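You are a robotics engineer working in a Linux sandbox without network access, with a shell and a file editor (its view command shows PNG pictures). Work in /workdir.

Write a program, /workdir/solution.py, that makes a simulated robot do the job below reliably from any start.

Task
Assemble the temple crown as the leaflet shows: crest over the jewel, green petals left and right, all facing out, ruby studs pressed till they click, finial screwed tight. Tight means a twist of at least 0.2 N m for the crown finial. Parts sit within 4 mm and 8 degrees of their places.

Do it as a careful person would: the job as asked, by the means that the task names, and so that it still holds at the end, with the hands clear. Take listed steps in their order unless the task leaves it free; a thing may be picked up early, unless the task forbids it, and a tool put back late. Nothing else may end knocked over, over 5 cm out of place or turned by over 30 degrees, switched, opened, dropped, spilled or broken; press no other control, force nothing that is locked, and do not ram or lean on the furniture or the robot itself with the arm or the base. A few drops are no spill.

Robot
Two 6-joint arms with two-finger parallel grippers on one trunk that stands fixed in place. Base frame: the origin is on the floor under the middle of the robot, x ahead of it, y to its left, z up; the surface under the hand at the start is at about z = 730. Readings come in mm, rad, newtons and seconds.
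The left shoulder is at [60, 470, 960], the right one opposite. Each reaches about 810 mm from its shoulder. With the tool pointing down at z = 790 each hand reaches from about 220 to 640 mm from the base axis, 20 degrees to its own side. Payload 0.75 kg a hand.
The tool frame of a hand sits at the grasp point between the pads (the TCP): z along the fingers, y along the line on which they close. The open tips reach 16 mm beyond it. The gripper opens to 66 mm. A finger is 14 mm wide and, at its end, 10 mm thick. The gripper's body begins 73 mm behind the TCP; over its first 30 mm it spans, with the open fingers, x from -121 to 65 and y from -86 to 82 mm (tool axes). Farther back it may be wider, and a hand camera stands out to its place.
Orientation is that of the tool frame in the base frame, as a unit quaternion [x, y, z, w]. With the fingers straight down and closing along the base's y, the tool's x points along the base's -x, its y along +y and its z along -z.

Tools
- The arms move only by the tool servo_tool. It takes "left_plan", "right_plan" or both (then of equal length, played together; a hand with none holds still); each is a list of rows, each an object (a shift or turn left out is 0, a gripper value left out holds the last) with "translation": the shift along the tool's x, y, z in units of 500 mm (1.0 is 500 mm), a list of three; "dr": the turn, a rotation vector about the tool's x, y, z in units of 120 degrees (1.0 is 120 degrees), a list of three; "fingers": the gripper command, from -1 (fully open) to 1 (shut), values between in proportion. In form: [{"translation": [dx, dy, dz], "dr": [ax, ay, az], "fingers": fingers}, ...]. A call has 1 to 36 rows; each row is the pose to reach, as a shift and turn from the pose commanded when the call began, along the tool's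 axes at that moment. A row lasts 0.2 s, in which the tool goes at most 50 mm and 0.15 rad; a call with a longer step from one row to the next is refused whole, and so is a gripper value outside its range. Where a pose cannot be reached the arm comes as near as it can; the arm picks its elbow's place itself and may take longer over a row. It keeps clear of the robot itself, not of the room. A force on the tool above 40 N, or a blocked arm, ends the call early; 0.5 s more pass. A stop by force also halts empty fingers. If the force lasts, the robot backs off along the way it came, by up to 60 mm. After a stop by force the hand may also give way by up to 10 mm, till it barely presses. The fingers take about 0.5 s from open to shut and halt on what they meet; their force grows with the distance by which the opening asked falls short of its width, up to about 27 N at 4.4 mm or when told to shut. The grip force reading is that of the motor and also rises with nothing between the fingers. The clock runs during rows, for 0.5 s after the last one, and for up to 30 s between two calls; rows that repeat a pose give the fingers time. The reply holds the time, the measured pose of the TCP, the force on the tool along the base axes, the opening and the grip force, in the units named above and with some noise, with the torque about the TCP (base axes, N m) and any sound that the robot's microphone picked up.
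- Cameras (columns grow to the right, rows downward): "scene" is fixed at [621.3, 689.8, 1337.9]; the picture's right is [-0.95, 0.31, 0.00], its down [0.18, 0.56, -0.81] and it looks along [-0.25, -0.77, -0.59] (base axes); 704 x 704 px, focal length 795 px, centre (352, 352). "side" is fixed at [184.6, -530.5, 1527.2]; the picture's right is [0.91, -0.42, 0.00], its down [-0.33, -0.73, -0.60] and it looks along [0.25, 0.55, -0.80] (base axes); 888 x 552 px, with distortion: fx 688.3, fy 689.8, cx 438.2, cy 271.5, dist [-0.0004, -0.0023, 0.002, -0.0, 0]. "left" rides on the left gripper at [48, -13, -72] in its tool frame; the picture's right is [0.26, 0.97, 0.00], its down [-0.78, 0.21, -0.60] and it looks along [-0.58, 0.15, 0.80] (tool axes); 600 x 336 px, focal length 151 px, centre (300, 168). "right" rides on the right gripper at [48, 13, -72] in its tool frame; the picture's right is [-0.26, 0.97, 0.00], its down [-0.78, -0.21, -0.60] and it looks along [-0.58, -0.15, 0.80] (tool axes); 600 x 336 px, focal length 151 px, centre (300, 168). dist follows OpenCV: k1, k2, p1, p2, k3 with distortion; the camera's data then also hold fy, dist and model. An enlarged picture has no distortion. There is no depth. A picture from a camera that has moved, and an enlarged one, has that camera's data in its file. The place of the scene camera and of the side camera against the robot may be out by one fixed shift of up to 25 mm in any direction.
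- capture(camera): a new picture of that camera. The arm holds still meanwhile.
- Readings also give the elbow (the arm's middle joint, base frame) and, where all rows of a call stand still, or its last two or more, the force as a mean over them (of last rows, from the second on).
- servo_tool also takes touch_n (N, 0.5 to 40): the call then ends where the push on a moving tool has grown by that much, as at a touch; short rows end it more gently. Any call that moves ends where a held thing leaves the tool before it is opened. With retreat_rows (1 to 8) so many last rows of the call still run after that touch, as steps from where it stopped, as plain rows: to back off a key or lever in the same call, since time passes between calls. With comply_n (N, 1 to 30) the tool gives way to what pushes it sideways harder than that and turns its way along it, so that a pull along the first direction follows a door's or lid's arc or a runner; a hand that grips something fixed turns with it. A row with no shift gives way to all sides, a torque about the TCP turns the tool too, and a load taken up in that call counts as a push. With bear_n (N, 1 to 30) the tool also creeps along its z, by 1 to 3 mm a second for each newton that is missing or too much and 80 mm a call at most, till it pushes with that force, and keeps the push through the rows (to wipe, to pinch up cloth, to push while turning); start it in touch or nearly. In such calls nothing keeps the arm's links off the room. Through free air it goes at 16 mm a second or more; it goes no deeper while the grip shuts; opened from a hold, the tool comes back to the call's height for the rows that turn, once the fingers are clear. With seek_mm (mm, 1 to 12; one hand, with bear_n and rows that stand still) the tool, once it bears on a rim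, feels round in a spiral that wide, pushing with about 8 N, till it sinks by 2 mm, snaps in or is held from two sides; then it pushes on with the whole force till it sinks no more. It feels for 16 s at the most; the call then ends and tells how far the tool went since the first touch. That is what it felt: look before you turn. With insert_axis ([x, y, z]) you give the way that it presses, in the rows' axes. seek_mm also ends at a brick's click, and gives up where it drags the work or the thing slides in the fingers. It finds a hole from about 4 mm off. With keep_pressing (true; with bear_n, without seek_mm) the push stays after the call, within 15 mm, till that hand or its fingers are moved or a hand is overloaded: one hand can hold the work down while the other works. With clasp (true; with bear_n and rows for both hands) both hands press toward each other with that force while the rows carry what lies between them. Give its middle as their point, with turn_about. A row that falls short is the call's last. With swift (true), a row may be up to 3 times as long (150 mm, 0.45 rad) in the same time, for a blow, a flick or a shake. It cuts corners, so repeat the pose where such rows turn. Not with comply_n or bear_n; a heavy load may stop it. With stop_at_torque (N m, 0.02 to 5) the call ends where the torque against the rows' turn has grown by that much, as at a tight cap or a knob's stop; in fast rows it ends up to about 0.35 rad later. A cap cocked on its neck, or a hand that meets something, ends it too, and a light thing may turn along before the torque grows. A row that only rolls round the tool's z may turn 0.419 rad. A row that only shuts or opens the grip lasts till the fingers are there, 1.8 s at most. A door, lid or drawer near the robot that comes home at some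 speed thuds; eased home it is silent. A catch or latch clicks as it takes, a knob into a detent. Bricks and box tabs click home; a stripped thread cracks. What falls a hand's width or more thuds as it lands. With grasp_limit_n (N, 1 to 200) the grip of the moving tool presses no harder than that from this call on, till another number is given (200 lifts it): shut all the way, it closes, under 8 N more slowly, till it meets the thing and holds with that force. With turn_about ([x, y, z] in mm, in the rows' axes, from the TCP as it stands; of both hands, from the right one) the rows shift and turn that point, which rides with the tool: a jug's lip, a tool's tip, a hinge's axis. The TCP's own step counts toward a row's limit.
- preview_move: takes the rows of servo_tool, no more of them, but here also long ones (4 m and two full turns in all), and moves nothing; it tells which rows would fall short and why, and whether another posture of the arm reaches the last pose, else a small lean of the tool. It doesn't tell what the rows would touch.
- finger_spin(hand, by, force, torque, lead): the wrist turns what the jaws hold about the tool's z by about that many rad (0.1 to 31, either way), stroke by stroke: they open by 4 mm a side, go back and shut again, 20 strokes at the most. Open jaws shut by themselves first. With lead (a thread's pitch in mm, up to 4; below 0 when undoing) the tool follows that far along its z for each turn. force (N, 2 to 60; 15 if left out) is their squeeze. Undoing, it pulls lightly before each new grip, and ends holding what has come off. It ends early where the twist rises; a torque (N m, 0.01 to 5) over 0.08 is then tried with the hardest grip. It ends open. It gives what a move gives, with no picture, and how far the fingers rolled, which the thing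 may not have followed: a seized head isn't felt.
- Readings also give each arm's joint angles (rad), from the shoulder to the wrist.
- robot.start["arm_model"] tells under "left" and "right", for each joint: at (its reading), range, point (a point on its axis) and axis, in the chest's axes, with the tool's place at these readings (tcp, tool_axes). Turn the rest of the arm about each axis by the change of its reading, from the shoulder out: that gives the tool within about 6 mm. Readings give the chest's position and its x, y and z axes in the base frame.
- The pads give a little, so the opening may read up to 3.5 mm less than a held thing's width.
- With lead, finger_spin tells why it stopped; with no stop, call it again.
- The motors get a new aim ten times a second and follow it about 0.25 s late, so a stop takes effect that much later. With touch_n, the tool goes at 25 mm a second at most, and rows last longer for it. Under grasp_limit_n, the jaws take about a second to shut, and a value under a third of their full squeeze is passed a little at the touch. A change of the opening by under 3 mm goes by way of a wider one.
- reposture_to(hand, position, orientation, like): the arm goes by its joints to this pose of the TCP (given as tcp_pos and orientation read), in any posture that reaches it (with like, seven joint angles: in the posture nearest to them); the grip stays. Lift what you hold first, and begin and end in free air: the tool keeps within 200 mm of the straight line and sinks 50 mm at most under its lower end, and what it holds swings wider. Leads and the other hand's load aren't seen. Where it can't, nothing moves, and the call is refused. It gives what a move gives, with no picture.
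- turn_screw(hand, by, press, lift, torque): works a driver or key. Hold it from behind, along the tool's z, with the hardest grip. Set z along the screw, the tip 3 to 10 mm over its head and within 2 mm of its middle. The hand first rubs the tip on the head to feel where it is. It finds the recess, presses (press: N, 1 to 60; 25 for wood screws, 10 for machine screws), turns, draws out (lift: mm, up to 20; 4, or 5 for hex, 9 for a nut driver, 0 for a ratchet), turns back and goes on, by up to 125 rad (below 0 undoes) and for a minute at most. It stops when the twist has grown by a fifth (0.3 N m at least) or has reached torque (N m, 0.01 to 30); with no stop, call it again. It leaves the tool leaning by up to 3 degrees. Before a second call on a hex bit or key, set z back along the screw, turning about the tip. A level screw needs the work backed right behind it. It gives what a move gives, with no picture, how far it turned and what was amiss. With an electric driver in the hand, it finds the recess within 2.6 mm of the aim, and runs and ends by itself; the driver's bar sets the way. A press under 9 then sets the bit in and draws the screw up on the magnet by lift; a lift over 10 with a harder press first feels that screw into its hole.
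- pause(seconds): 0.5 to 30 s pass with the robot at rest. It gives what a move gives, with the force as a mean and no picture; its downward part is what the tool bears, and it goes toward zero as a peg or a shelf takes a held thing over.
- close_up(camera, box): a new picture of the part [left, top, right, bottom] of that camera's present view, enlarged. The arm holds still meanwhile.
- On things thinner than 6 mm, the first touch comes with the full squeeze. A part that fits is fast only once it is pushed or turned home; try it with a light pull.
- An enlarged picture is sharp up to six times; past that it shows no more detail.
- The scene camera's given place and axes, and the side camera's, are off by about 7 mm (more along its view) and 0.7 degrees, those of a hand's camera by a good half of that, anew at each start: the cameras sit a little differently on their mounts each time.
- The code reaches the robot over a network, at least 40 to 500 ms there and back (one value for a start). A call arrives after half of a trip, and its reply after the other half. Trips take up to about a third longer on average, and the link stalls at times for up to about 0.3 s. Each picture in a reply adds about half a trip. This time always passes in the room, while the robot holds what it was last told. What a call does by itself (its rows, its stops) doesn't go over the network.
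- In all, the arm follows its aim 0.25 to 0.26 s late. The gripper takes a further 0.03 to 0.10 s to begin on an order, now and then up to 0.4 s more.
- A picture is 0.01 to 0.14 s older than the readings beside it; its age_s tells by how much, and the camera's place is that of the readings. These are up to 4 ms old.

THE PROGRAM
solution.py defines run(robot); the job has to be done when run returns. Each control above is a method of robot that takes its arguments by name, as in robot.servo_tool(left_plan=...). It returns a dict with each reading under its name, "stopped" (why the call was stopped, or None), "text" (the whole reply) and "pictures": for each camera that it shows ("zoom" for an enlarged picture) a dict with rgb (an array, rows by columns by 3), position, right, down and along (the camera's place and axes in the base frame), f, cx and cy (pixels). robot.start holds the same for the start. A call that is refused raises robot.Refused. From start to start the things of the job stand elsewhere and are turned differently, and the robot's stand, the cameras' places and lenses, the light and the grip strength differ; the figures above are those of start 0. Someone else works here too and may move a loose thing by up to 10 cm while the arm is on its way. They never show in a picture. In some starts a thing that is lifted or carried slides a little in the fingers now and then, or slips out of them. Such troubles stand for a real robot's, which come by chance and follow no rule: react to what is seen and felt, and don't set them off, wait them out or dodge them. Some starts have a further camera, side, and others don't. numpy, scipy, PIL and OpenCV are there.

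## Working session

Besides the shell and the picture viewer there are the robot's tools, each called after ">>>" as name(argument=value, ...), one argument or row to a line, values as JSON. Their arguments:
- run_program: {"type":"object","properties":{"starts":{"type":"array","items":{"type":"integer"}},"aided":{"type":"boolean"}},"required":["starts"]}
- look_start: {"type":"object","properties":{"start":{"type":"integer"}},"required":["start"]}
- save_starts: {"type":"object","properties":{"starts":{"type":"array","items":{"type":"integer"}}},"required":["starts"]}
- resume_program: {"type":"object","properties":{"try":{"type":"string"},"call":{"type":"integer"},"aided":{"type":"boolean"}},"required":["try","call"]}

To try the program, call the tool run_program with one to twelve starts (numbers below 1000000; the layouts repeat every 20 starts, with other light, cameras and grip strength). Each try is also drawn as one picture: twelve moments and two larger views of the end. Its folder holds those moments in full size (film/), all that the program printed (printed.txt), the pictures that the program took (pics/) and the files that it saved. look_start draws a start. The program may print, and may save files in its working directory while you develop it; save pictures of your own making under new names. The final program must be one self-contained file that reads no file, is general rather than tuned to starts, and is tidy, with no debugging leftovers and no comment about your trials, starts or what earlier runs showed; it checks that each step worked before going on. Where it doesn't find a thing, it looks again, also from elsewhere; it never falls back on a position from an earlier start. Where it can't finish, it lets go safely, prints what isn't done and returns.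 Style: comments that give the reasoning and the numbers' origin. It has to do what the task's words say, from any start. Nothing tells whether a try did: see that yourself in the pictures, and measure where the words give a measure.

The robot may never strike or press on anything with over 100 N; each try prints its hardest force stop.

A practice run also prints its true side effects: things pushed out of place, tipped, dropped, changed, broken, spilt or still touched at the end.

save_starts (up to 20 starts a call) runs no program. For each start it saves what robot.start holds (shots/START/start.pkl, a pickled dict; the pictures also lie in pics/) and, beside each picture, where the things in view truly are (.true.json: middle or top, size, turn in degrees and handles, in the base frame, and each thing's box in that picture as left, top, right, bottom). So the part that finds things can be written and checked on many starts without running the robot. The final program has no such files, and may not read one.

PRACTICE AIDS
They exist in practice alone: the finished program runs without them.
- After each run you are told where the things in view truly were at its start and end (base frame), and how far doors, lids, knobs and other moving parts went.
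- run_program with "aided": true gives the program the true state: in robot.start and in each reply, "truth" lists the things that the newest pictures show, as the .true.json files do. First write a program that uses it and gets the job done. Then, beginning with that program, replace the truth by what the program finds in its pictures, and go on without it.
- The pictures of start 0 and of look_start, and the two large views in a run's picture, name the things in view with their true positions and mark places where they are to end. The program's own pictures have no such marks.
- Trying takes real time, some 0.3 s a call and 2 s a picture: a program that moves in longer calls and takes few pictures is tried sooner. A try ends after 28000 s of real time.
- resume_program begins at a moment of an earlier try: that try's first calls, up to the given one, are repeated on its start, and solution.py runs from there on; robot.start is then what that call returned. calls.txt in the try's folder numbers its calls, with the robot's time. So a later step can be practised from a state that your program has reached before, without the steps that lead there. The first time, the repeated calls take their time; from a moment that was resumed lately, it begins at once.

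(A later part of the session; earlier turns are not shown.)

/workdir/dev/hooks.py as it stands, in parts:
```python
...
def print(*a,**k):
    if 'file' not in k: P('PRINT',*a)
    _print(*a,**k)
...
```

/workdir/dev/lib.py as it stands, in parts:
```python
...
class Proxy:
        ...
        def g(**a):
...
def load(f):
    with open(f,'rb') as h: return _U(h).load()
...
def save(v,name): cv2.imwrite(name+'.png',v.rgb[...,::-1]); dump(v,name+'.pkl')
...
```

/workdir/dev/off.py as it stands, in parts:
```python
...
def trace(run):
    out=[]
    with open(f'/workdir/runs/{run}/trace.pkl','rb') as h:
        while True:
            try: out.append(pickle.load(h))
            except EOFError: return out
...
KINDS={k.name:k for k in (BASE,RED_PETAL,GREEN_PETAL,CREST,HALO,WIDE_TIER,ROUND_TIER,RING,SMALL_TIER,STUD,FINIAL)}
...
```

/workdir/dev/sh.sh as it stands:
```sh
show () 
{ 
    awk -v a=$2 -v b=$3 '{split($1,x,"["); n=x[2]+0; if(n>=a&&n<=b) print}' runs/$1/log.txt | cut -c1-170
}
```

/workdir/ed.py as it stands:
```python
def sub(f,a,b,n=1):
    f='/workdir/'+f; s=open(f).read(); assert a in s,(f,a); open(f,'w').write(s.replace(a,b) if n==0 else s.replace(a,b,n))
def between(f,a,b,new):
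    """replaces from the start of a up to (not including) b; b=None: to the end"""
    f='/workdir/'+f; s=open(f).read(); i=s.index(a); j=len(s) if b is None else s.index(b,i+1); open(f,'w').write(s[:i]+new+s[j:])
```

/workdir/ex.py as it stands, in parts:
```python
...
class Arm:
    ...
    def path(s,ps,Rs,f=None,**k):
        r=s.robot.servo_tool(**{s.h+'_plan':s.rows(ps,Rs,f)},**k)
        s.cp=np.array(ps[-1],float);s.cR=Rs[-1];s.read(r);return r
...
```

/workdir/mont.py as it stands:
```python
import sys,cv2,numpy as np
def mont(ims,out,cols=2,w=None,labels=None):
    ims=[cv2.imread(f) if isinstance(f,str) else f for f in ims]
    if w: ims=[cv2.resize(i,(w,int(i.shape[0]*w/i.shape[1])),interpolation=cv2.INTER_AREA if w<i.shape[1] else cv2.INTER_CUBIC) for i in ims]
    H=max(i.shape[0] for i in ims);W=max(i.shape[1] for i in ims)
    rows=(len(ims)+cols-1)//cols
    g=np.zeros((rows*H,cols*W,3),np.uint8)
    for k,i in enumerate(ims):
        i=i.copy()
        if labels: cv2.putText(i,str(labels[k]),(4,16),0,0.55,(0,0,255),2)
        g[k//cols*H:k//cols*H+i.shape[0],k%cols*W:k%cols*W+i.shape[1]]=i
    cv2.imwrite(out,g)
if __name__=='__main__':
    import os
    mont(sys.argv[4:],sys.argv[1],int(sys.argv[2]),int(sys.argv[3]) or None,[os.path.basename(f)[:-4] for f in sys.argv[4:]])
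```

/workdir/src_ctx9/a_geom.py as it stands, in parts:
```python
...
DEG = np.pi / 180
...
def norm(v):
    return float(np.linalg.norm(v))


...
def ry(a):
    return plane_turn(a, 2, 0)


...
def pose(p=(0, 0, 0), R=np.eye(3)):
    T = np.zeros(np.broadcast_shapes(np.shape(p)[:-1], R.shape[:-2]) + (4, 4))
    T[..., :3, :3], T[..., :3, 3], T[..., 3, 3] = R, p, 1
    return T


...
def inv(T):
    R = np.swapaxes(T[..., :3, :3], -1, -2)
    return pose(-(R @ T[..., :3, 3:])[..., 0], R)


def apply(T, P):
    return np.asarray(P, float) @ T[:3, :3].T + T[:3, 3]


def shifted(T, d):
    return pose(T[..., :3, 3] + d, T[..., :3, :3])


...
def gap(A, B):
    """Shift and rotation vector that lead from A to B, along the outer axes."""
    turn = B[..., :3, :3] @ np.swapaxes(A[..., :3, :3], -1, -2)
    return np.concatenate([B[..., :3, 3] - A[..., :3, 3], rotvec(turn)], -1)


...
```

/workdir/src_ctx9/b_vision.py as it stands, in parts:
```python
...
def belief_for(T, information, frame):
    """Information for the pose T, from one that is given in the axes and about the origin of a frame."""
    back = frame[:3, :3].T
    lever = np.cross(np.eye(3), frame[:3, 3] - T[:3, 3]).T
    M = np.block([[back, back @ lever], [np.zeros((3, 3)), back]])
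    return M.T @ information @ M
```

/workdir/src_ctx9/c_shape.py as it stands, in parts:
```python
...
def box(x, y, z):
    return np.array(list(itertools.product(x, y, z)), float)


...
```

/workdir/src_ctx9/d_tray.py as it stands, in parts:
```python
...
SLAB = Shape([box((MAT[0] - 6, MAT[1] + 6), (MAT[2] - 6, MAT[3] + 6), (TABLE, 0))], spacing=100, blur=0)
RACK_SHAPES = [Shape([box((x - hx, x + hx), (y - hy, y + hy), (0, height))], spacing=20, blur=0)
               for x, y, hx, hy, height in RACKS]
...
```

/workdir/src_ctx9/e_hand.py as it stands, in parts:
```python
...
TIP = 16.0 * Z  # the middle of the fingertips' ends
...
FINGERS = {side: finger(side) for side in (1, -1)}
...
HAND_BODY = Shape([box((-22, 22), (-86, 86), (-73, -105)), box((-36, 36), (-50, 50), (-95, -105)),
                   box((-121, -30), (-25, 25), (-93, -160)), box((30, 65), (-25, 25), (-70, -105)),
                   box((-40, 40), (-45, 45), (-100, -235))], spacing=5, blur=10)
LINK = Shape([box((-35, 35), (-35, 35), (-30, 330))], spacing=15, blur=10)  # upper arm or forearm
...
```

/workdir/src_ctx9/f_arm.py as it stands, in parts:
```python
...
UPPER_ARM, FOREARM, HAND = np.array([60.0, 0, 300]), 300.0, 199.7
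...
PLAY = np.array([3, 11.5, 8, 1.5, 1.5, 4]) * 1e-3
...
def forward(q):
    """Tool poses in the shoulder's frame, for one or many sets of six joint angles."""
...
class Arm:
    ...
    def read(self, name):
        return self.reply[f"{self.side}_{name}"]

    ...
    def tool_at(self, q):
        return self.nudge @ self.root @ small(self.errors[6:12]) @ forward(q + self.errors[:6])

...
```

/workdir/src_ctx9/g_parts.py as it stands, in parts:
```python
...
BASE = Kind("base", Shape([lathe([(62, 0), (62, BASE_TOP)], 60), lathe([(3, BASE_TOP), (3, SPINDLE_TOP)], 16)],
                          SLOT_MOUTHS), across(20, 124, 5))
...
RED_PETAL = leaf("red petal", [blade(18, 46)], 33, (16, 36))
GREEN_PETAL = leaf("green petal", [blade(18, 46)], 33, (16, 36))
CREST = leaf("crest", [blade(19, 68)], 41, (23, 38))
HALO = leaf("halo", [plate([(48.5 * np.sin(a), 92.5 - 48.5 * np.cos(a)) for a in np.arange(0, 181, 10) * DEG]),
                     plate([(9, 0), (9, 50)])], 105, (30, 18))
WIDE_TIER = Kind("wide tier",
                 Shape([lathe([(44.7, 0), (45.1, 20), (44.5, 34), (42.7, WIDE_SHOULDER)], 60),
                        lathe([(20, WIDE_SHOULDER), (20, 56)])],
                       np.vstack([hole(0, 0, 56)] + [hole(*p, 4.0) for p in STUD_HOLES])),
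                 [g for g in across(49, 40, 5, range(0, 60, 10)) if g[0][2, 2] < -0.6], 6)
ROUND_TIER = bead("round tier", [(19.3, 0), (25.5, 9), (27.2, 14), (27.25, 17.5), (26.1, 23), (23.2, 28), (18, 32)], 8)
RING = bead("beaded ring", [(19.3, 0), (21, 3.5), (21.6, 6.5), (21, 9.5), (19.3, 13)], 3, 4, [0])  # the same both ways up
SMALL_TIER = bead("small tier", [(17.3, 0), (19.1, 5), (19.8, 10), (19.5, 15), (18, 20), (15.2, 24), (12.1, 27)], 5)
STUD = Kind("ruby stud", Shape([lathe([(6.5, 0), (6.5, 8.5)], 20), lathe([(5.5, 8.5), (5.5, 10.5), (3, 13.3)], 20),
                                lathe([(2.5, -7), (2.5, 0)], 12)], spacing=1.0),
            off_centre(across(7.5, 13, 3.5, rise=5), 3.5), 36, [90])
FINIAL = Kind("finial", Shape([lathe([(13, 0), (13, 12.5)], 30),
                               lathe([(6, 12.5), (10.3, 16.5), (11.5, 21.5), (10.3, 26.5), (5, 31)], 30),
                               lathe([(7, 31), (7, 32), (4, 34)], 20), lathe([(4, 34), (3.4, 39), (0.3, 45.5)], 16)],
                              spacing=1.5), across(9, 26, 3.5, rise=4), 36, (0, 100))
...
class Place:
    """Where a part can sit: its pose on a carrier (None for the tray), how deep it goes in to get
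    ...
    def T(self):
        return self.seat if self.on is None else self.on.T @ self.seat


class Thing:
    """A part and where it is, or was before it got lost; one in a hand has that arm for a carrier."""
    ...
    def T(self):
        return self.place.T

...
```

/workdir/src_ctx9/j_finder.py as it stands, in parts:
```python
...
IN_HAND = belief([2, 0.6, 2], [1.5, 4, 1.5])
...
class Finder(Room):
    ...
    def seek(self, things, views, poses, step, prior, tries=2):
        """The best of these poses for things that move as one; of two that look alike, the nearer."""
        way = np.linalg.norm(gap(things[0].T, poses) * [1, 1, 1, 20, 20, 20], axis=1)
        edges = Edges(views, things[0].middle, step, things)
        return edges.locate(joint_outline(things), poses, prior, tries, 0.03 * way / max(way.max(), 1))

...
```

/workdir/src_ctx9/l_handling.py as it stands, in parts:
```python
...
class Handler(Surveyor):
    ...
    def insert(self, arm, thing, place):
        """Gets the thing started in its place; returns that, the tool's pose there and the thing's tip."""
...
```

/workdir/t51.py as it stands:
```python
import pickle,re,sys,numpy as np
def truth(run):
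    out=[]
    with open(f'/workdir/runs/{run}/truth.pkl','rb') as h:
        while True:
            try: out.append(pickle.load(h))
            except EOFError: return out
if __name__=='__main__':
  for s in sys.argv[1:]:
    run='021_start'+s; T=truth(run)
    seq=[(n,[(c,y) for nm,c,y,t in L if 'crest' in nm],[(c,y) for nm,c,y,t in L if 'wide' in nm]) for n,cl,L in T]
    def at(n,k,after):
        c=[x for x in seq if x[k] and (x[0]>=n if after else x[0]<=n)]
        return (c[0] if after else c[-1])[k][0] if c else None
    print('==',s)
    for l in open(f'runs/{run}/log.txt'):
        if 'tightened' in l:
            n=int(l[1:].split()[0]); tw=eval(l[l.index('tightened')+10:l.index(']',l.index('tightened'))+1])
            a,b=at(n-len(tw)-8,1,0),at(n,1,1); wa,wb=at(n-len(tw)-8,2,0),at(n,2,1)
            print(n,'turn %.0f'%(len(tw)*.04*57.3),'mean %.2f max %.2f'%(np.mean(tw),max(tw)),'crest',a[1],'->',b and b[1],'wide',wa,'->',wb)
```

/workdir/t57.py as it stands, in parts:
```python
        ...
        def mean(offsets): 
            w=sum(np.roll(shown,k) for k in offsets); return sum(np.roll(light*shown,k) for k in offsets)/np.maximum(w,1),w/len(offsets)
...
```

```bash
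cd /workdir; cat t53.py; cat t54.py; cat dev/off.py | head -70
```

```text
exec(open('/workdir/dev/off.py').read())
from t51 import truth as tru
import glob,re
def carries(run):
    cks=sorted(int(f.split('_')[-1][:-4]) for f in glob.glob(f'/workdir/runs/{run}/ck_*.pkl'))
    job=load(f'/workdir/runs/{run}/ck_{cks[-1]}.pkl'); arms={a.side:a for a in job.arms}
    for a in job.arms: a.nudge=np.eye(4)
    TR={n:L for n,c,L in tru(run)}; cur={}; out=[]; last={}
    for e in trace(run):
        s=e['side']; A=arms[s]
        if 'grip' in e['by'] and s not in cur and last.get(s,66)-e['w']>5:
            if s in cur: out.append(cur.pop(s))
            cur[s]=dict(n=e['n'],w=e['w'],rows=[],side=s)
        last[s]=e['w']
        if s in cur:
            c=cur[s]
            if abs(e['w']-c['w'])>4: out.append(cur.pop(s)); c['end']=e['by'],e['w']; continue
            T=A.tool_at(e['q']); L=TR.get(e['n'],[])
            near=[(norm(np.array(x[1])-job.o-apply(T,TIP)),x) for x in L if 'name' not in c or x[0]==c['name']]
            if near and min(d for d,x in near)<45:
                x=min(near,key=lambda p:p[0])[1]; c['name']=x[0]
                c['rows'].append((e['n'],apply(inv(T),np.array(x[1])-job.o),x[3],e['by'][:3],e['w'],np.arccos(-T[2,2])/DEG))
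    return out
for s in sys.argv[1:]:
    print('==',s)
    for c in carries(s):
        r=c['rows']
        for a,b in zip(r,r[1:]):
            if ('swing' in b[3] or 'lift' in b[3] or b[0]-a[0]>1) and (norm(a[1]-b[1])>3.2 or abs(abs(a[2]-b[2])-abs(a[5]-b[5]))>5 and abs(a[2]-b[2])>5):
                print(' ',c['name'],c['side'],c['n'],'at',b[0],b[3][1:],a[1],'->',b[1],'tilt',a[2],b[2],'lean %.0f %.0f'%(a[5],b[5]),'w',a[4],b[4])
exec(open('/workdir/dev/off.py').read())
from t51 import truth as tru
import glob,re
rows=[]
for run in sys.argv[1:]:
    cks=sorted(int(f.split('_')[-1][:-4]) for f in glob.glob(f'/workdir/runs/{run}/ck_*.pkl'))
    job=load(f'/workdir/runs/{run}/ck_{cks[-1]}.pkl'); arms={a.side:a for a in job.arms}
    TR={n:L for n,c,L in tru(run)}; tr=trace(run)
    for e0,e,e1 in zip(tr,tr[1:],tr[2:]):
        if 'grip' in e0['by'] and 'lift' in e['by'] and 10<e['w']<12.5:
            A=arms[e['side']]; T0=A.tool_at(e0['q']); T1=A.tool_at(e['q']); d=apply(T1,TIP)-apply(T0,TIP)
            x=unit(T0[:3,0]*[1,1,0]); y=T0[:3,1]
            L=[t for t in TR.get(e1['n']+1,[]) if 'stud' in t[0] and t[1][2]>770 and norm(np.array(t[1])-job.o-apply(A.tool_at(tr[tr.index(e1)+1]['q']) if 0 else T1,TIP))<60]
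            L=[t for t in TR.get(e['n'],[]) if 'stud' in t[0] and norm(np.array(t[1])-job.o-apply(T1,TIP))<12]
            if L: rows.append((e['side'][0],np.arccos(-T0[2,2])/DEG,L[0][3],d@x,d@y,d[2],(e['q']-e['q0'])*1e3,(e['aims'][-1]-e['a0']-e['q']+e['q0'])*1e3,e0['q'],run[-2:],e['n']))
for r in sorted(rows,key=lambda r:(r[0],r[2])): print(r[0],'lean %2.0f tilt %2d dx %5.1f dy %5.1f dz %5.1f'%r[1:6],'dq',np.round(r[6]).astype(int),'lost',np.round(r[7]).astype(int),'q',r[8],r[9],r[10])
# offline environment: all sources + dev lib
import glob,os
os.environ.setdefault('OMP_NUM_THREADS','1')
for _f in sorted(glob.glob('/workdir/src/[a-z]_*.py')): exec(compile(open(_f).read(),_f,'exec'))
exec(open('/workdir/dev/lib.py').read().replace("LOG=open('log.txt','w')","LOG=sys.stdout"))
sys.path.insert(0,'/workdir')
from mont import mont
def draw(view,E=None,scale=1,col=(0,255,0),img=None,r=1):
    if img is None: img=cv2.resize(view.rgb[...,::-1],None,fx=scale,fy=scale,interpolation=cv2.INTER_CUBIC).copy()
    if E is not None and len(E):
        E=E[view.sees(E[:,:3],-50)]
        for u in (view.project(E[:,:3])+0.5)*scale-0.5: cv2.circle(img,(int(u[0]*8),int(u[1]*8)),int(r*8),col,-1,cv2.LINE_AA,3)
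    return img
def ol(shape,T,view): return placed(T,shape.outline(apply(inv(T),view.eye)))
def crop(view,img,P,half,scale=1):
    u=((view.project(P)+.5)*scale).astype(int); im=cv2.copyMakeBorder(img,half,half,half,half,cv2.BORDER_CONSTANT)
    u=np.clip(u,0,np.array(img.shape[1::-1])); return im[u[1]:u[1]+2*half,u[0]:u[0]+2*half]
def rectify(view,P,half=(35,35),k=10,normal=None):
    """picture resampled on the vertical plane through P; grid every 5 mm"""
    n=unit((view.eye-P)*[1,1,0]) if normal is None else normal; e=np.cross(Z,n)
    a,b=np.meshgrid(np.arange(-half[0],half[0],1/k),np.arange(half[1],-half[1],-1/k))
    Q=P+a[...,None]*e+b[...,None]*Z
    im=sample(view.rgb,view.project(Q))[...,::-1].copy()
    for x in range(-half[0]//5*5,half[0],5): cv2.line(im,(int((x+half[0])*k),0),(int((x+half[0])*k),8 if x%10 else 16),(0,255,255))
    return im
def trace(run):
    out=[]
    with open(f'/workdir/runs/{run}/trace.pkl','rb') as h:
        while True:
            try: out.append(pickle.load(h))
            except EOFError: return out
def plot(series,size=(1700,150),lim=None,labels=()):
    """series: list of panels; each a list of (y array, colour)"""
    ims=[]
    for k,panel in enumerate(series):
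        im=np.full((size[1],size[0],3),255,np.uint8); lo=min(np.min(y) for y,c in panel); hi=max(np.max(y) for y,c in panel)
        if lim: lo,hi=lim[k] if isinstance(lim,list) else lim
        f=lambda v:(size[1]-5-(v-lo)/(hi-lo+1e-9)*(size[1]-10))
        for g in range(int(lo//5*5),int(hi)+1,5): cv2.line(im,(0,int(f(g))),(size[0],int(f(g))),(120,)*3 if g==0 else (225,)*3)
        for y,c in panel:
            pts=np.c_[np.linspace(5,size[0]-5,len(y)),f(np.asarray(y))].astype(np.int32); cv2.polylines(im,[pts],False,c,1,cv2.LINE_AA)
            for p in pts: cv2.circle(im,tuple(map(int,p)),2,c,-1)
        cv2.putText(im,f'{labels[k] if labels else k} {lo:.0f}..{hi:.0f}',(5,14),0,0.5,(0,0,0)); cv2.rectangle(im,(0,0),(size[0]-1,size[1]-1),(0,0,0)); ims.append(im)
    cv2.imwrite('/workdir/v/a.png',np.vstack(ims))
KINDS={k.name:k for k in (BASE,RED_PETAL,GREEN_PETAL,CREST,HALO,WIDE_TIER,ROUND_TIER,RING,SMALL_TIER,STUD,FINIAL)}
def overlay(f,size=450,zoom=1.25,fit=True,all=False,kind=None,prior=None):
    v=load(f) if isinstance(f,str) else f; name,T=v.things[0]; sh=(kind or KINDS[name]).shape; v.solids=[]
    if fit:
        ft=fit_outline([v],sh.outline,T,(8,5,3,2),belief(2,2) if prior is None else prior); T=ft.T
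    m=apply(T,sh.middle); k=size/2/(sh.radius*zoom*v.f/norm(m-v.eye))
    img=draw(v,ol(sh,T,v),k,r=1.2)
    if all:
        for n,TT in v.things[1:]: img=draw(v,ol(KINDS[n].shape,TT,v),k,(255,255,0),img,1)
    im=crop(v,img,m,size//2,k).copy(); cv2.putText(im,(os.path.basename(f)[:9] if isinstance(f,str) else '')+(f' {ft.share:.2f}' if fit else ''),(3,14),0,0.5,(0,0,255)); return im
def sheet(ims,cols,out='/workdir/v/a.png'):
    ims=list(ims); ims+=[ims[0]*0]*(-len(ims)%cols); cv2.imwrite(out,np.vstack([np.hstack(ims[i:i+cols]) for i in range(0,len(ims),cols)]))
def refine(make,x0,views,step=0.6,rounds=3,prior=None):
    """coordinate search of shape parameters; views: [(view,T)]"""
    views=[list(v) for v in views]; x=np.array(x0,float)
    def score(x,keep=False):
        sh=make(x); tot=0;n=0
        for p in views:
            v,T=p; f=fit_outline([v],sh.outline,T,(4,3,2) if keep else (2,),belief(2,2) if prior is None else prior)
            if keep: p[1]=f.T
            E=ol(sh,f.T,v); E=E[v.shows(E[:,:3],['me'])]; u,nn,ok=find_edges(v,E,3); r=((u-v.project(E[:,:3]))*nn).sum(1)
            tot+=(ok*np.exp(-r**2/2/0.8**2)).mean()
        return tot/len(views)
    for r in range(rounds):
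        best=score(x,True); best=score(x)
        for i in range(len(x)):
```

```bash
cd /workdir; cat > t60.py <<'E'
exec(open('/workdir/dev/off.py').read())
from t51 import truth as tru
import glob
SHAPES=[FINGERS[1],FINGERS[-1],HAND_BODY,LINK]+RACK_SHAPES+[k.shape for k in (BASE,RED_PETAL,GREEN_PETAL,CREST,HALO,WIDE_TIER,ROUND_TIER,RING,SMALL_TIER,STUD,FINIAL)]+[SLAB]
def fat(v,name,T):
    v.solids=[(o,SHAPES[i],S) for o,i,S in v.solids if i is not None and not (o==name and norm(S[:3,3]-T[:3,3])<3)]; return v
def held(run):
    cks=sorted(int(f.split('_')[-1][:-4]) for f in glob.glob(f'/workdir/runs/{run}/ck_*.pkl'))
    job=load(f'/workdir/runs/{run}/ck_{cks[-1]}.pkl'); arms={a.side:a for a in job.arms}
    TR=tru(run); tr=trace(run)
    for f in sorted(glob.glob(f'/workdir/runs/{run}/p*.pkl')):
        n=int(f.split('/')[-1][1:5]); e=[e for e in tr if e['n']<=n][-1]
        if 'line_up' not in e['by']: continue
        views,things=load(f); name,T=things[0]; A=arms[e['side']]
        t=Thing(KINDS[name],Place(None,T)); views=[fat(v,name,T) for v in views]
        L=[x for m,c,l in TR if n-3<=m<=n for x in l if name in x[0] and norm(np.array(x[1])-job.o-t.middle)<25]
        x=min(L,key=lambda x:norm(np.array(x[1])-job.o-t.middle)) if L else None
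        yield job,n,t,views,views[0].T@inv(A.lens),x
if __name__=='__main__':
  for s in sys.argv[1:]:
    run='021_start'+s
    for job,n,t,views,tool,x in held(run):
        if s=='38' and n>260: break
        pads=tool@pose(TIP-4*Z); prior=lambda T: belief_for(T,IN_HAND,pads)
        slips=pose(box(range(-10,11,2),[0],range(-6,15,2))[:,None],ry(np.arange(-48,49,4)*DEG))
        poses=pads@slips.reshape(-1,4,4)@inv(pads)@t.T
        slid=shifted(t.T,np.outer(np.arange(-12,5,1.5),Z))
        out=[]
        for these,tries in ((t.T[None],1),(slid,2),(poses,3)):
            f=job.seek([t],views,these,2.0,prior,tries); g=gap(t.T,f.T)
            e=apply(f.T,t.shape.middle)+job.o-x[1] if x else np.zeros(3)
            out.append('%d/%.2f z%.0f a%.0f e%.1f'%(f.hits,f.share,g[2],norm(g[3:])/DEG,norm(e)))
        print(s,n,t.kind.name.split()[0],len(views),'v tilt model %.0f true'%(np.arccos(min(t.T[2,2],1))/DEG),x and x[3],' | '.join(out),flush=True)
E
(python3 t60.py 22 23 24 26 27 29 > t60a.txt 2>&1 &) ; (python3 t60.py 38 37 36 33 32 31 > t60b.txt 2>&1 &) ; source dev/sh.sh; show 021_start22 700 790 | grep -v "  grip\|verdict" | head -60; show 021_start22 1056 1094 | grep "==\|descend"
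```

```text
[702 1134]   descend [-0.7  1.2 22.3] -> [-0.1  0.3  8. ] in 4 turn [ 1.1 -0.6  0.7]
[706 1138]   sink to 3 False [ 0.9 -2.4  6.8] in 4 F [-2.3, 3.8, 8.4]
[707 1139]    nudge 5 [ 0.7 -0.3  5.4] F [0.1, 0.3, 8.2] w 11.0
[716 1148]   descend [ 1.1 -0.4 18. ] -> [0.6 1.3 7.3] in 7 turn [ 0.5 -0.4 -0.8]
[720 1151]   sink to 3 False [ 0.3 -0.2  4.8] in 4 F [-0.9, 1.9, 8.8]
[721 1152]    nudge 5 [ 0.2  5.  -0.2] F [0.8, 0.4, 5.7] w 11.0
[721 1152]   sink to 1 True [ 0.2  5.  -0.2] in 0 F [0.8, 0.4, 5.7]
[722 1154]    press 3 [ 0.   5.2 -1.5] F [-1.3, 2.9, 8.0] w 11.0
[733 1164]   fit base 2 v 1916 0.6 [ 0.1 -0.   0. ] [ 0.  -0.1 -0.1]
[733 1164]   fit wide tier 2 v 1022 0.62 [-0.  -0.1 -0.1] [-0.  -0.   0.2]
[738 1181]   fit base 3 v 3547 0.64 [-0.  -0.4 -0.2] [-0.1 -0.1  0. ]
[738 1181]   fit wide tier 3 v 1704 0.62 [ 0.1 -0.3 -0.1] [-0.2 -0.1  0. ]
[738 1181] PRINT Trouble with the ruby stud: the ruby stud hasn't stayed in its place.
[745 1207]   fit base 4 v 3489 0.63 [ 0.  -0.1  0.1] [-0.1  0.  -0. ]
[745 1207]   fit wide tier 4 v 1746 0.67 [-0.   0.3  0.1] [ 0.3 -0.   0. ]
[758 1264] identify [ 1.7 -3.  44.7] 3 rubyv:105/0.45
[778 1319] identify [ 1.7 -3.  44.7] 3 rubyv:83/0.40
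[786 1353] PRINT Trouble with the ruby stud: the ruby stud is nowhere to be seen.
[1069 1925] == finial [  1.2 -96.9   0.5] -> [ -94. -100.    0.] R 7.8 lean -15
[1080 1946]   descend [ 0.3 -0.3 25.9] -> [-0.6 -0.2  0.4] in 4 turn [0.4 0.5 0.1]
```

```bash
cd /workdir; source dev/sh.sh; show 021_start22 670 702 | grep -v "  grip\|verdict"; show 021_start22 786 850 | grep -v "  grip\|verdict" | head -30; show 021_start22 1020 1069 | grep -v "  grip\|verdict" | head -30; python3 - <<'E'
import sys; sys.path.insert(0,'/workdir')
from t51 import truth
last=None
for n,c,L in truth('021_start22'):
    if 680<n<830:
        x=[(c,t) for nm,c,y,t in L if 'stud' in nm and (t>3)]
        if x!=last and x: print(n,x)
        last=x
E
```

```text
[670 1087]   sink to 1 True [-2.2  1.1  0.7] in 2 F [-4.9, 5.3, 2.9]
[671 1088]    !! servo_tool None ['heard: snap']
[671 1088]    press 3 [-1.4  1.3 -0.1] F [-5.1, 4.9, 5.8] w 11.0
[677 1094]   fit base 2 v 1415 0.5 [ 0.  -0.1 -0.1] [ 0.   0.1 -0.1]
[677 1094]   fit wide tier 2 v 996 0.67 [ 0.7 -0.3  0.1] [-0.1 -0.   3. ]
[677 1094] DONE ruby stud truth [([422.0, -12.0, 822.0], -139.0, 0)] model [422.  -12.6 822. ] base [ 1.5 -3.3] -1.7 cpu 274
[677 1094] checkpoint 677 
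[677 1094] == ruby stud [180.  50.  12.] -> [ 1.  29.2 73.8] L 2.7 lean 45
[688 1112]   descend [-1.   0.4 12.5] -> [ 0.6 -0.   0.4] in 3 turn [ 0.6 -0.6  0.7]
[698 1124]   fit base 2 v 1428 0.62 [0.  0.8 0.3] [0.1 0.  0.1]
[698 1124]   fit wide tier 2 v 674 0.7 [0.1 0.3 0.1] [ 0.1 -0.   0.1]
[698 1124]   fit ruby stud 2 v 54 0.52 [-0.1  1.9  0.4] [1.1 0.4 0.1]
[698 1124]   fit ruby stud 2 v 56 0.46 [ 0.5 -6.8 -6.3] [26.4 -2.6 -1.3]
[702 1134]   descend [-0.7  1.2 22.3] -> [-0.1  0.3  8. ] in 4 turn [ 1.1 -0.6  0.7]
[786 1353] PRINT Trouble with the ruby stud: the ruby stud is nowhere to be seen.
[792 1368]   fit base 3 v 2990 0.65 [ 0.1 -0.1  0.1] [-0.1  0.1  0.1]
[792 1368]   fit wide tier 3 v 1436 0.7 [ 0.1  0.  -0. ] [-0. -0.  0.]
[806 1416] identify [ 1.8 -3.1 44.8] 3 rubyv:53/0.37
[826 1473] identify [ 1.8 -3.1 44.8] 3 rubyv:218/0.63
[826 1473] == ruby stud [ 1.5 26.1 79.7] -> [ 1.3 29.8 74.1] L 7.5 lean -52
[830 1491]   fit ruby stud 1 v 114 0.69 [-0.1 -0.5  0. ] [ 2.9  0.1 -4.6]
[833 1495]   fit ruby stud 1 v 130 0.76 [ 0.3  0.3 -0.2] [2.8 0.  2.3]
[837 1500]   descend [ 1.3 -1.  19.9] -> [ 0.5 -0.1  0.5] in 4 turn [ 0.8 -0.4  0.1]
[847 1516]   fit base 1 v 552 0.72 [ 0.3  0.4 -0. ] [-0.  -0.  -0.2]
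[847 1516]   fit wide tier 1 v 359 0.79 [-0.1  0.   0.2] [-0.1  0.  -0. ]
[847 1516]   fit ruby stud 1 v 69 0.84 [0.1 0.1 2.6] [-2.5 -0.2 -0.1]
[847 1516]   fit ruby stud 1 v 70 0.85 [0.1 0.1 2.7] [-2.9 -0.3 -0.1]
[1021 1826]   fit finial 1 v 193 0.73 [-1.1  2.4  0.6] [ 0.9  0.3 -1.1]
[1025 1831]   descend [ 0.5 -2.5 25.5] -> [-0.2  0.4 -0.3] in 4 turn [ 0.3 -0.4  0.3]
[1036 1850]   fit finial 1 v 122 0.58 [-0.3 -0.3 -1.4] [ 0.5  0.6 -0.1]
[1036 1850]   fit finial 1 v 141 0.67 [ 3.8 -1.  -4.6] [ 2.5 -0.3  0.3]
[1043 1858]   fit finial 1 v 138 0.66 [-0.1  0.1  0.2] [-0.1 -0.4  0.2]
[1043 1858]   fit finial 1 v 141 0.67 [-0.1  0.1  0.2] [-0.1 -0.3  0.2]
[1046 1863]   descend [ 0.8  2.2 14.9] -> [-0.6  1.7 -0.4] in 3 turn [0.  0.1 0.3]
[1046 1863]   sink to 1 True [-0.6  1.7 -0.4] in 0 F [-1.9, 8.2, 2.4]
[1047 1864]    press 3 [-0.2  1.  -0.6] F [-1.1, 4.5, 5.3] w 24.4
[1052 1870] == finial [ -94. -100.    0.] -> [  1.8  -3.3 164. ] R 0.9 lean 0
[1056 1884]   fit finial 1 v 0 0.0 [6. 0. 0.] [0. 0. 0.]
[1056 1884] PRINT Trouble with the finial: the finial isn't where it should be.
[1069 1925] identify [  2. -95.   0.] 2 finial^:415/0.74 finialv:120/0.31
[1069 1925] == finial [  1.2 -96.9   0.5] -> [ -94. -100.    0.] R 7.8 lean -15
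690 [([570.0, 25.0, 770.0], 17)]
691 [([570.0, 25.0, 778.0], 18)]
692 [([571.0, 24.0, 824.0], 18)]
693 [([387.0, 8.0, 860.0], 16)]
695 [([391.0, 2.0, 851.0], 17)]
696 [([392.0, 2.0, 844.0], 17)]
699 [([392.0, 1.0, 836.0], 18)]
700 [([392.0, 1.0, 833.0], 18)]
701 [([392.0, 1.0, 830.0], 18)]
702 [([393.0, 1.0, 830.0], 18)]
703 [([393.0, 1.0, 829.0], 18)]
704 [([393.0, 0.0, 829.0], 18)]
706 [([394.0, -1.0, 829.0], 18)]
707 [([394.0, 0.0, 828.0], 29)]
708 [([394.0, -1.0, 829.0], 32)]
709 [([394.0, -1.0, 841.0], 32)]
710 [([393.0, -1.0, 838.0], 32)]
711 [([392.0, -1.0, 834.0], 33)]
712 [([394.0, 0.0, 834.0], 33)]
713 [([394.0, -1.0, 833.0], 33)]
714 [([394.0, 0.0, 833.0], 33)]
715 [([394.0, 1.0, 831.0], 32)]
716 [([394.0, 1.0, 830.0], 32)]
717 [([393.0, 1.0, 828.0], 32)]
718 [([393.0, 1.0, 828.0], 33)]
720 [([394.0, 0.0, 828.0], 33)]
721 [([394.0, 3.0, 825.0], 60)]
722 [([393.0, 3.0, 825.0], 65)]
723 [([393.0, 3.0, 824.0], 71)]
724 [([393.0, 3.0, 824.0], 72)]
725 [([393.0, 2.0, 824.0], 72)]
726 [([393.0, 2.0, 824.0], 73)]
728 [([393.0, 3.0, 824.0], 79)]
```

```bash
cd /workdir; python3 t54.py 021_start22 021_start23 021_start24 021_start26 021_start27 021_start29 021_start31 021_start32 021_start33 021_start36 021_start37 2>&1 | cut -c1-175 > t54.txt; grep -c . t54.txt; grep "^l" t54.txt | tail -22; grep "^r" t54.txt | tail -5
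```

```text
49
l lean 15 tilt  0 dx  -3.0 dy  -0.6 dz  17.0 dq [ -1 -17 -26  -3  41   2] lost [  1 -33   4   2  -4  -2] q [-0.7  0.9  1.   0.   0.9 -0. ] 33 639
l lean 15 tilt  0 dx  -0.7 dy   0.7 dz  14.9 dq [ -1 -26  -1   5  22   2] lost [  1 -26 -20  -5  14  -1] q [-0.7  0.9  1.1 -0.   0.9 -0. ] 36 683
l lean 15 tilt  0 dx  -0.7 dy   0.3 dz  16.1 dq [  0 -28   2  -1  19   2] lost [  0 -20 -11   0  14  -1] q [-0.8  1.1  0.7  0.1  1.1 -0. ] 37 591
l lean 30 tilt  0 dx  -2.1 dy   1.2 dz  16.3 dq [  0 -23 -13  19  31 -25] lost [  0 -31  -3  -4   2   2] q [-0.7  0.9  1.1 -0.2  0.6  0.6] 37 679
l lean 15 tilt  1 dx  -2.2 dy   0.5 dz  17.3 dq [ -2 -25 -12   6  31   2] lost [  1 -27  -8  -6   5  -2] q [-0.7  0.9  1.1  0.1  0.9 -0.1] 23 722
l lean 23 tilt  1 dx   1.0 dy   0.2 dz  13.5 dq [ -1 -19 -14   1  44   0] lost [  1 -33  -5  -5 -10  10] q [-0.8  1.   1.   0.   0.8 -0.1] 24 515
l lean 15 tilt  1 dx  -3.5 dy   1.0 dz  17.8 dq [  0 -20 -19   0  26  -7] lost [ -1 -28  -5   0  10  -2] q [-0.8  1.1  0.8  0.   1.   0.1] 26 654
l lean 37 tilt  1 dx  -0.6 dy  -0.4 dz  13.9 dq [  0 -25  -1 -24  21  30] lost [ 0 -8  5 -7  5 11] q [-0.8  0.9  1.2  0.7  0.5 -1.1] 26 701
l lean 15 tilt  1 dx  -0.6 dy   0.4 dz  16.7 dq [  0 -20 -21  -1  49  -2] lost [  0 -31   1   1 -13   1] q [-0.9  0.9  1.1  0.1  0.9 -0. ] 27 505
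l lean 15 tilt  1 dx   1.9 dy   0.4 dz  15.6 dq [ -1 -29   0   7  36   2] lost [  1 -23  -5  -7  -2  -1] q [-0.7  0.9  1.1  0.   0.8  0. ] 29 644
l lean  7 tilt  1 dx   1.7 dy   0.2 dz  11.1 dq [  1 -17  -7  -2  35   2] lost [ -1 -34   2   2   0  -3] q [-0.8  0.9  1.1  0.   1.   0.2] 31 487
l lean 15 tilt  1 dx   1.8 dy  -0.5 dz  13.3 dq [ -2 -25  -3   2  37  -7] lost [  2 -29  -1  -6   1   9] q [-0.8  0.8  1.3  0.   0.8 -0.1] 36 523
l lean 45 tilt  2 dx   0.2 dy  -0.2 dz  12.5 dq [  0 -26   1  55  18 -59] lost [  0 -33   6  -2   0  -6] q [-0.7  0.9  1.3 -1.1  0.4  1.5] 22 653
l lean 15 tilt  2 dx  -0.6 dy   1.3 dz  14.2 dq [  1 -24  -7   5  32   5] lost [ -1 -30   3  -6   3  -3] q [-0.8  0.8  1.3  0.1  0.8 -0.2] 27 462
l lean 15 tilt  3 dx  -0.8 dy   0.5 dz  15.1 dq [ -1 -23  -9   4  32   1] lost [  1 -29 -11  -4   1  -2] q [-0.8  0.9  1.1  0.1  0.9  0. ] 23 542
l lean 38 tilt  5 dx   0.6 dy  -1.1 dz  10.4 dq [ -1 -21   2   7  24 -11] lost [  1 -35   2   7   6 -12] q [-0.7  1.   1.1 -0.3  0.4  0.4] 24 731
l lean 15 tilt  5 dx   2.0 dy   0.2 dz  12.4 dq [  0 -22  -2   0  33   1] lost [  0 -29  -2   0   3  -1] q [-0.8  0.9  1.   0.   0.9  0.1] 31 535
l lean 30 tilt  9 dx   0.8 dy  -0.9 dz  13.2 dq [  0 -24  -5  12  37 -20] lost [  0 -31 -11   1  -4  -3] q [-0.7  0.9  1.1 -0.3  0.6  0.5] 24 454
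l lean 45 tilt 11 dx   2.8 dy   1.4 dz   9.5 dq [  1 -27  11 -37  26  47] lost [ -1 -31  16  15  -8 -20] q [-0.9  1.2  0.8  0.7  0.6 -1. ] 32 671
l lean 45 tilt 12 dx   2.7 dy   2.7 dz   9.3 dq [  1 -29  19 -28  14  27] lost [ -2 -29   5 -14   4  17] q [-0.9  1.   1.1  0.9  0.5 -1.1] 37 629
l lean 45 tilt 17 dx   4.1 dy   0.9 dz   9.2 dq [ -3 -29  19 -34  18  40] lost [  2 -29   5  -7   0  14] q [-0.8  1.   1.1  0.9  0.5 -1.2] 22 690
l lean 26 tilt 79 dx   1.3 dy  -1.4 dz   6.8 dq [ -1 -12  -5  12  23 -17] lost [  1 -27  -2  -2  -2   3] q [-0.8  0.7  1.4 -0.4  0.8  0.9] 22 839
r lean 22 tilt  1 dx  -3.0 dy  -0.3 dz  16.2 dq [ -1 -25  -3   3  14  -1] lost [  1 -27 -15  -3  21   2] q [0.9 1.  0.9 0.  0.9 0. ] 36 646
r lean 15 tilt  1 dx  -4.1 dy  -1.1 dz  19.0 dq [  0 -16 -31  -6  38   6] lost [  0 -33   9   5  -2   4] q [ 0.7  1.1  0.8  0.1  1.  -0.1] 37 469
r lean 15 tilt  2 dx  -0.5 dy  -0.6 dz  14.6 dq [  0 -16 -22  -2  48   2] lost [  0 -35   2   1 -11  -1] q [ 0.8  0.9  1.1  0.   0.9 -0.1] 29 510
r lean 14 tilt  3 dx   1.6 dy  -0.3 dz  11.3 dq [  1 -12 -17  -4  41   3] lost [ -1 -37  10   4  -9  -4] q [ 0.8  1.1  0.7 -0.   1.1  0.1] 26 521
r lean 24 tilt  3 dx  -0.3 dy  -0.6 dz  16.2 dq [  0 -24 -11  -8  39  12] lost [ 0 -5 -7  0 -5  3] q [ 0.7  1.   1.   0.1  0.7 -0.4] 32 591
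```

```bash
cd /workdir; cat > t61.py <<'E'
exec(open('/workdir/dev/off.py').read())
import glob
R=[]
for run in glob.glob('/workdir/runs/021_start*'):
    tr=trace(run.split('/')[-1]); prev={}
    for e in tr:
        p=prev.get(e['side']); prev[e['side']]=e
        if p is None or not e['ok'] or not p['ok'] or 'follow' not in e['by'][0] or norm(p['aims'][-1]-e['a0'])>1e-6: continue
        if 'lift' not in e['by'] or 'grip' not in p['by']: continue
        dedge=((e['aims'][-1]-e['goal'])-(e['a0']-p['goal']))/PLAY
        q=e['q0']; up=ry(q[1])@UPPER_ARM; T=forward(q); r=np.hypot(*T[:2,3]); w=np.hypot(*(T[:3,3]-T[:3,2]*HAND)[:2])
        R.append(np.r_[dedge,(e['aims'][-1]-e['a0']-e['q']+e['q0'])*1e3,(e['goal']-p['goal'])*1e3,up[0],w,r,e['w']<13,int(run[-2:])])
R=np.array(R); print(len(R)); np.save('/workdir/lifts.npy',R)
for j in (1,2,3,4):
    print('joint',j+1)
    for d in (-2,-1,0,1,2):
        s=R[np.abs(R[:,j]-d)<0.1]
        if len(s)<8: continue
        for sg in ((1,-1) if d==0 else (np.sign(d),)):
            t=s[s[:,12+j]*sg>0]
            if len(t)<8: continue
            out=[]
            for a,b in ((0,330),(330,400),(400,470),(470,530),(530,700)):
                u=t[(t[:,19]>=a)&(t[:,19]<b)]
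                out.append('%5.1f±%4.1f(%3d)'%(u[:,6+j].mean(),u[:,6+j].std(),len(u)) if len(u)>2 else ' '*15)
            print('  dedge',d,'dir',sg,*out)
E
python3 t61.py; wc -l t60a.txt t60b.txt
```

```text
464
joint 2
  dedge -2 dir -1 -18.3± 2.9( 11) -20.9± 3.4( 37) -24.5± 4.1( 48) -28.3± 4.1( 31) -29.7± 4.4( 95)
  dedge -1 dir -1                                 -13.4± 3.2( 64) -15.4± 3.6( 97) -16.7± 4.3( 66)
  dedge 0 dir -1                                                                  -9.6± 3.9(  7)
joint 3
  dedge -2 dir -1 -13.8± 4.3( 11) -12.1± 4.7( 32) -12.3± 4.7( 40) -11.5± 7.2( 16)  -8.1± 8.5( 58)
  dedge -1 dir -1                                  -6.8± 4.1( 63)  -7.4± 5.6( 98)  -6.1± 8.2( 66)
  dedge 0 dir 1                                  -1.5± 3.4(  3)   1.5± 3.1(  6)   1.2± 3.6( 14)
  dedge 0 dir -1                  -2.9± 4.2(  4)  -3.8± 3.9(  6)  -0.6± 3.3(  8)  -1.1± 5.3( 15)
  dedge 2 dir 1                                                                  10.7± 7.0(  8)
joint 4
  dedge -2 dir -1  -3.7± 7.6(  8)  -1.1± 5.1( 17)  -0.8± 6.3( 12)  -1.7± 4.0( 10)  -4.9± 4.8( 11)
  dedge -1 dir -1                                  -0.8± 7.0( 25)  -2.2± 5.1( 38)  -1.7± 3.1( 22)
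  dedge 0 dir 1                   1.5± 1.6(  8)  -0.9± 2.2( 19)  -1.0± 2.8( 17)   0.5± 3.2( 45)
  dedge 0 dir -1   2.4± 0.6(  3)  -4.0± 6.4(  5)  -0.3± 3.7( 12)   0.2± 3.0( 13)   0.0± 5.8( 44)
  dedge 1 dir 1                                   0.6± 5.5( 31)   2.4± 4.4( 42)   0.9± 2.7( 32)
  dedge 2 dir 1                   3.2± 2.6(  9)   1.7± 2.4( 15)   1.5± 2.6(  9)   2.2± 3.9( 16)
joint 5
  dedge 0 dir 1                  -0.1± 5.3(  4)  -2.6± 4.8(  5)  -2.1± 7.8(  4)   1.1± 6.7( 30)
  dedge 1 dir 1                                   1.7± 4.6( 64)   2.5± 5.4( 98)   2.0± 6.3( 68)
  dedge 2 dir 1   3.9± 4.2( 10)   3.9± 5.1( 35)   3.2± 4.8( 45)   0.6± 5.3( 27)   1.6± 7.3( 72)
0 t60a.txt
0 t60b.txt
0 total
```

```bash
cd /workdir; ps aux | grep t60 | head; cat t60a.txt t60b.txt | head
```

```text
agent     3542  0.0  0.0   4320  2656 ?        S    20:08   0:00 grep t60
```

```bash
cd /workdir; python3 - <<'E'
from ed import *
sub('t60.py',"        if 'line_up' not in e['by']: continue\n","")
sub('t60.py',"        t=Thing(KINDS[name]","        if e['w']>KINDS[name].widths[0]+1 or e['w']<1 or 'lift' in e['by'] or 'bear' in e['by'] or norm(apply(A.tool_at(e['q']),TIP)-T[:3,3])>120: continue\n        t=Thing(KINDS[name]")
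E
(python3 t60.py 22 23 24 26 27 29 > t60a.txt 2>&1 &) ; (python3 t60.py 38 37 36 33 32 31 > t60b.txt 2>&1 &) ; sleep 60; cat t60a.txt t60b.txt | cut -c1-150
```

```text
22 98 crest 2 v tilt model 0 true 0 280/0.88 z-1 a1 e0.5 | 280/0.88 z-1 a1 e0.5 | 280/0.88 z-1 a1 e0.5
22 137 red 3 v tilt model 0 true 1 324/0.88 z-2 a1 e0.7 | 325/0.88 z-2 a1 e0.7 | 325/0.88 z-2 a1 e0.7
22 174 red 2 v tilt model 0 true 0 242/0.83 z-1 a1 e0.7 | 242/0.83 z-1 a1 e0.7 | 243/0.84 z0 a0 e1.6
22 212 red 2 v tilt model 0 true 0 248/0.84 z-0 a1 e0.8 | 248/0.84 z-0 a1 e0.8 | 250/0.84 z-0 a1 e0.8
22 253 red 3 v tilt model 0 true 1 382/0.88 z0 a1 e0.9 | 382/0.88 z0 a1 e0.9 | 382/0.88 z0 a1 e0.9
22 294 red 3 v tilt model 0 true 0 349/0.89 z0 a1 e1.1 | 349/0.89 z0 a1 e1.1 | 349/0.89 z0 a1 e1.1
22 328 green 2 v tilt model 1 true 1 243/0.80 z-3 a1 e0.5 | 246/0.81 z-4 a1 e0.6 | 250/0.82 z-6 a1 e2.4
22 368 green 3 v tilt model 1 true 1 184/0.81 z0 a1 e0.6 | 184/0.81 z0 a1 e0.6 | 184/0.81 z0 a1 e0.6
22 406 wide 2 v tilt model 0 true 1 551/0.80 z-0 a1 e0.8 | 551/0.80 z-0 a1 e0.8 | 551/0.80 z-0 a1 e0.8
22 454 ruby 2 v tilt model 1 true 1 59/0.76 z0 a1 e1.0 | 58/0.74 z0 a1 e1.0 | 66/0.81 z-0 a3 e1.2
22 492 ruby 3 v tilt model 0 true 1 148/0.64 z-0 a1 e0.4 | 148/0.65 z-0 a1 e0.4 | 153/0.66 z-0 a1 e0.4
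22 531 ruby 3 v tilt model 0 true None 168/0.78 z1 a8 e0.0 | 168/0.78 z1 a8 e0.0 | 170/0.79 z1 a8 e0.0
22 541 ruby 3 v tilt model 1 true None 168/0.76 z-0 a3 e0.0 | 168/0.76 z-0 a3 e0.0 | 172/0.78 z-0 a3 e0.0
22 621 ruby 3 v tilt model 0 true None 173/0.76 z0 a7 e0.0 | 173/0.76 z0 a7 e0.0 | 173/0.76 z0 a7 e0.0
22 662 ruby 2 v tilt model 1 true 2 88/0.74 z1 a6 e1.5 | 91/0.76 z1 a6 e1.5 | 24/0.40 z10 a44 e15.3
22 698 ruby 2 v tilt model 1 true 17 57/0.55 z0 a1 e3.1 | 68/0.42 z-10 a0 e10.6 | 64/0.48 z-7 a27 e9.4
22 847 ruby 1 v tilt model 0 true 2 70/0.85 z3 a2 e2.6 | 69/0.84 z2 a2 e1.8 | 67/0.82 z-0 a2 e0.2
22 886 round 2 v tilt model 0 true 4 266/0.87 z2 a3 e1.1 | 272/0.90 z2 a3 e1.1 | 269/0.88 z2 a3 e1.1
22 936 beaded 2 v tilt model 1 true 1 224/0.95 z-0 a1 e0.7 | 224/0.95 z-0 a1 e0.7 | 225/0.96 z-0 a1 e0.7
22 995 small 3 v tilt model 0 true 2 247/0.83 z-1 a2 e0.7 | 250/0.84 z-1 a2 e0.7 | 261/0.84 z-1 a2 e0.7
38 116 crest 1 v tilt model 1 true 1 101/0.86 z-1 a1 e1.3 | 102/0.88 z-2 a2 e2.0 | 89/0.84 z-6 a3 e6.5
38 158 red 2 v tilt model 1 true 1 104/0.85 z-1 a3 e1.2 | 104/0.85 z-1 a3 e1.2 | 105/0.85 z-1 a3 e1.7
38 193 red 1 v tilt model 1 true 1 60/0.91 z-1 a1 e1.0 | 60/0.91 z-1 a1 e1.0 | 68/0.85 z-2 a18 e2.1
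38 227 red 1 v tilt model 0 true 0 50/0.79 z-1 a3 e1.4 | 50/0.79 z-1 a3 e1.4 | 70/0.95 z6 a22 e5.5
38 234 red 1 v tilt model 0 true 21 62/0.79 z-1 a5 e2.9 | 62/0.79 z-1 a5 e2.9 | 62/0.75 z-11 a17 e13.2
38 257 red 1 v tilt model 0 true 19 58/0.73 z-0 a1 e1.6 | 58/0.73 z-0 a1 e1.6 | 55/0.72 z-4 a2 e4.6
37 101 crest 2 v tilt model 1 true 1 314/0.93 z-0 a1 e0.3 | 314/0.93 z-0 a1 e0.3 | 314/0.93 z-0 a1 e0.3
37 135 red 3 v tilt model 0 true 0 331/0.86 z0 a1 e0.5 | 332/0.86 z0 a1 e0.5 | 335/0.86 z2 a2 e2.1
37 171 red 2 v tilt model 0 true 0 218/0.93 z-1 a1 e1.9 | 218/0.93 z-1 a1 e1.9 | 217/0.92 z-1 a1 e1.9
37 214 red 3 v tilt model 0 true 0 317/0.84 z1 a1 e0.5 | 319/0.84 z1 a1 e0.5 | 318/0.84 z1 a1 e0.5
37 252 red 2 v tilt model 0 true 0 250/0.87 z-0 a0 e0.1 | 250/0.86 z-0 a0 e0.1 | 251/0.87 z-0 a0 e0.1
37 289 red 2 v tilt model 0 true 1 252/0.85 z1 a1 e0.6 | 252/0.85 z1 a1 e0.6 | 252/0.85 z1 a1 e0.6
37 324 green 3 v tilt model 0 true 1 337/0.87 z0 a1 e0.3 | 339/0.88 z0 a1 e0.3 | 337/0.87 z0 a1 e0.3
37 360 green 2 v tilt model 0 true 0 170/0.87 z0 a0 e0.6 | 171/0.88 z0 a0 e0.6 | 171/0.88 z0 a0 e0.6
37 398 wide 2 v tilt model 1 true 0 586/0.80 z-1 a0 e0.2 | 586/0.80 z-1 a0 e0.2 | 586/0.80 z-1 a0 e0.2
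37 441 ruby 1 v tilt model 0 true 0 71/0.85 z0 a3 e0.5 | 71/0.85 z0 a3 e0.5 | 72/0.88 z1 a3 e1.0
37 478 ruby 2 v tilt model 0 true 0 144/0.75 z1 a2 e0.9 | 144/0.75 z1 a2 e0.9 | 148/0.77 z1 a1 e0.8
37 521 ruby 2 v tilt model 1 true None 102/0.69 z1 a2 e0.0 | 115/0.76 z2 a8 e0.0 | 95/0.44 z-3 a38 e0.0
37 559 ruby 2 v tilt model 2 true None 125/0.76 z1 a4 e0.0 | 125/0.76 z1 a4 e0.0 | 127/0.77 z1 a4 e0.0
37 598 ruby 2 v tilt model 1 true 0 74/0.78 z1 a4 e1.3 | 74/0.78 z1 a4 e1.3 | 80/0.50 z-7 a34 e7.7
37 636 ruby 1 v tilt model 0 true 13 57/0.57 z0 a4 e3.8 | 55/0.69 z-0 a11 e0.5 | 54/0.44 z-2 a26 e4.2
37 646 ruby 1 v tilt model 1 true 20 39/0.41 z-0 a5 e2.1 | 38/0.40 z-0 a5 e2.2 | 59/0.75 z0 a26 e1.3
37 655 ruby 2 v tilt model 0 true 6 71/0.90 z-0 a3 e1.4 | 69/0.87 z-0 a3 e1.5 | 46/0.45 z-10 a39 e10.3
37 686 ruby 1 v tilt model 0 true 0 59/0.82 z1 a4 e0.9 | 59/0.82 z1 a4 e0.8 | 60/0.44 z1 a42 e8.0
37 764 round 2 v tilt model 1 true 1 191/0.68 z-0 a2 e2.4 | 220/0.79 z2 a2 e2.4 | 226/0.83 z2 a1 e0.8
37 821 beaded 2 v tilt model 1 true 2 188/0.86 z-1 a1 e0.8 | 187/0.86 z-0 a2 e1.2 | 188/0.86 z-1 a1 e0.9
37 862 small 2 v tilt model 0 true 4 152/0.86 z-2 a4 e0.8 | 153/0.86 z-2 a4 e0.8 | 152/0.86 z-2 a4 e0.8
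37 912 finial 2 v tilt model 0 true None 182/0.57 z1 a1 e0.0 | 182/0.57 z1 a1 e0.0 | 186/0.58 z1 a2 e0.0
37 951 finial 2 v tilt model 0 true None 189/0.62 z0 a1 e0.0 | 190/0.62 z0 a1 e0.0 | 191/0.62 z0 a1 e0.0
```

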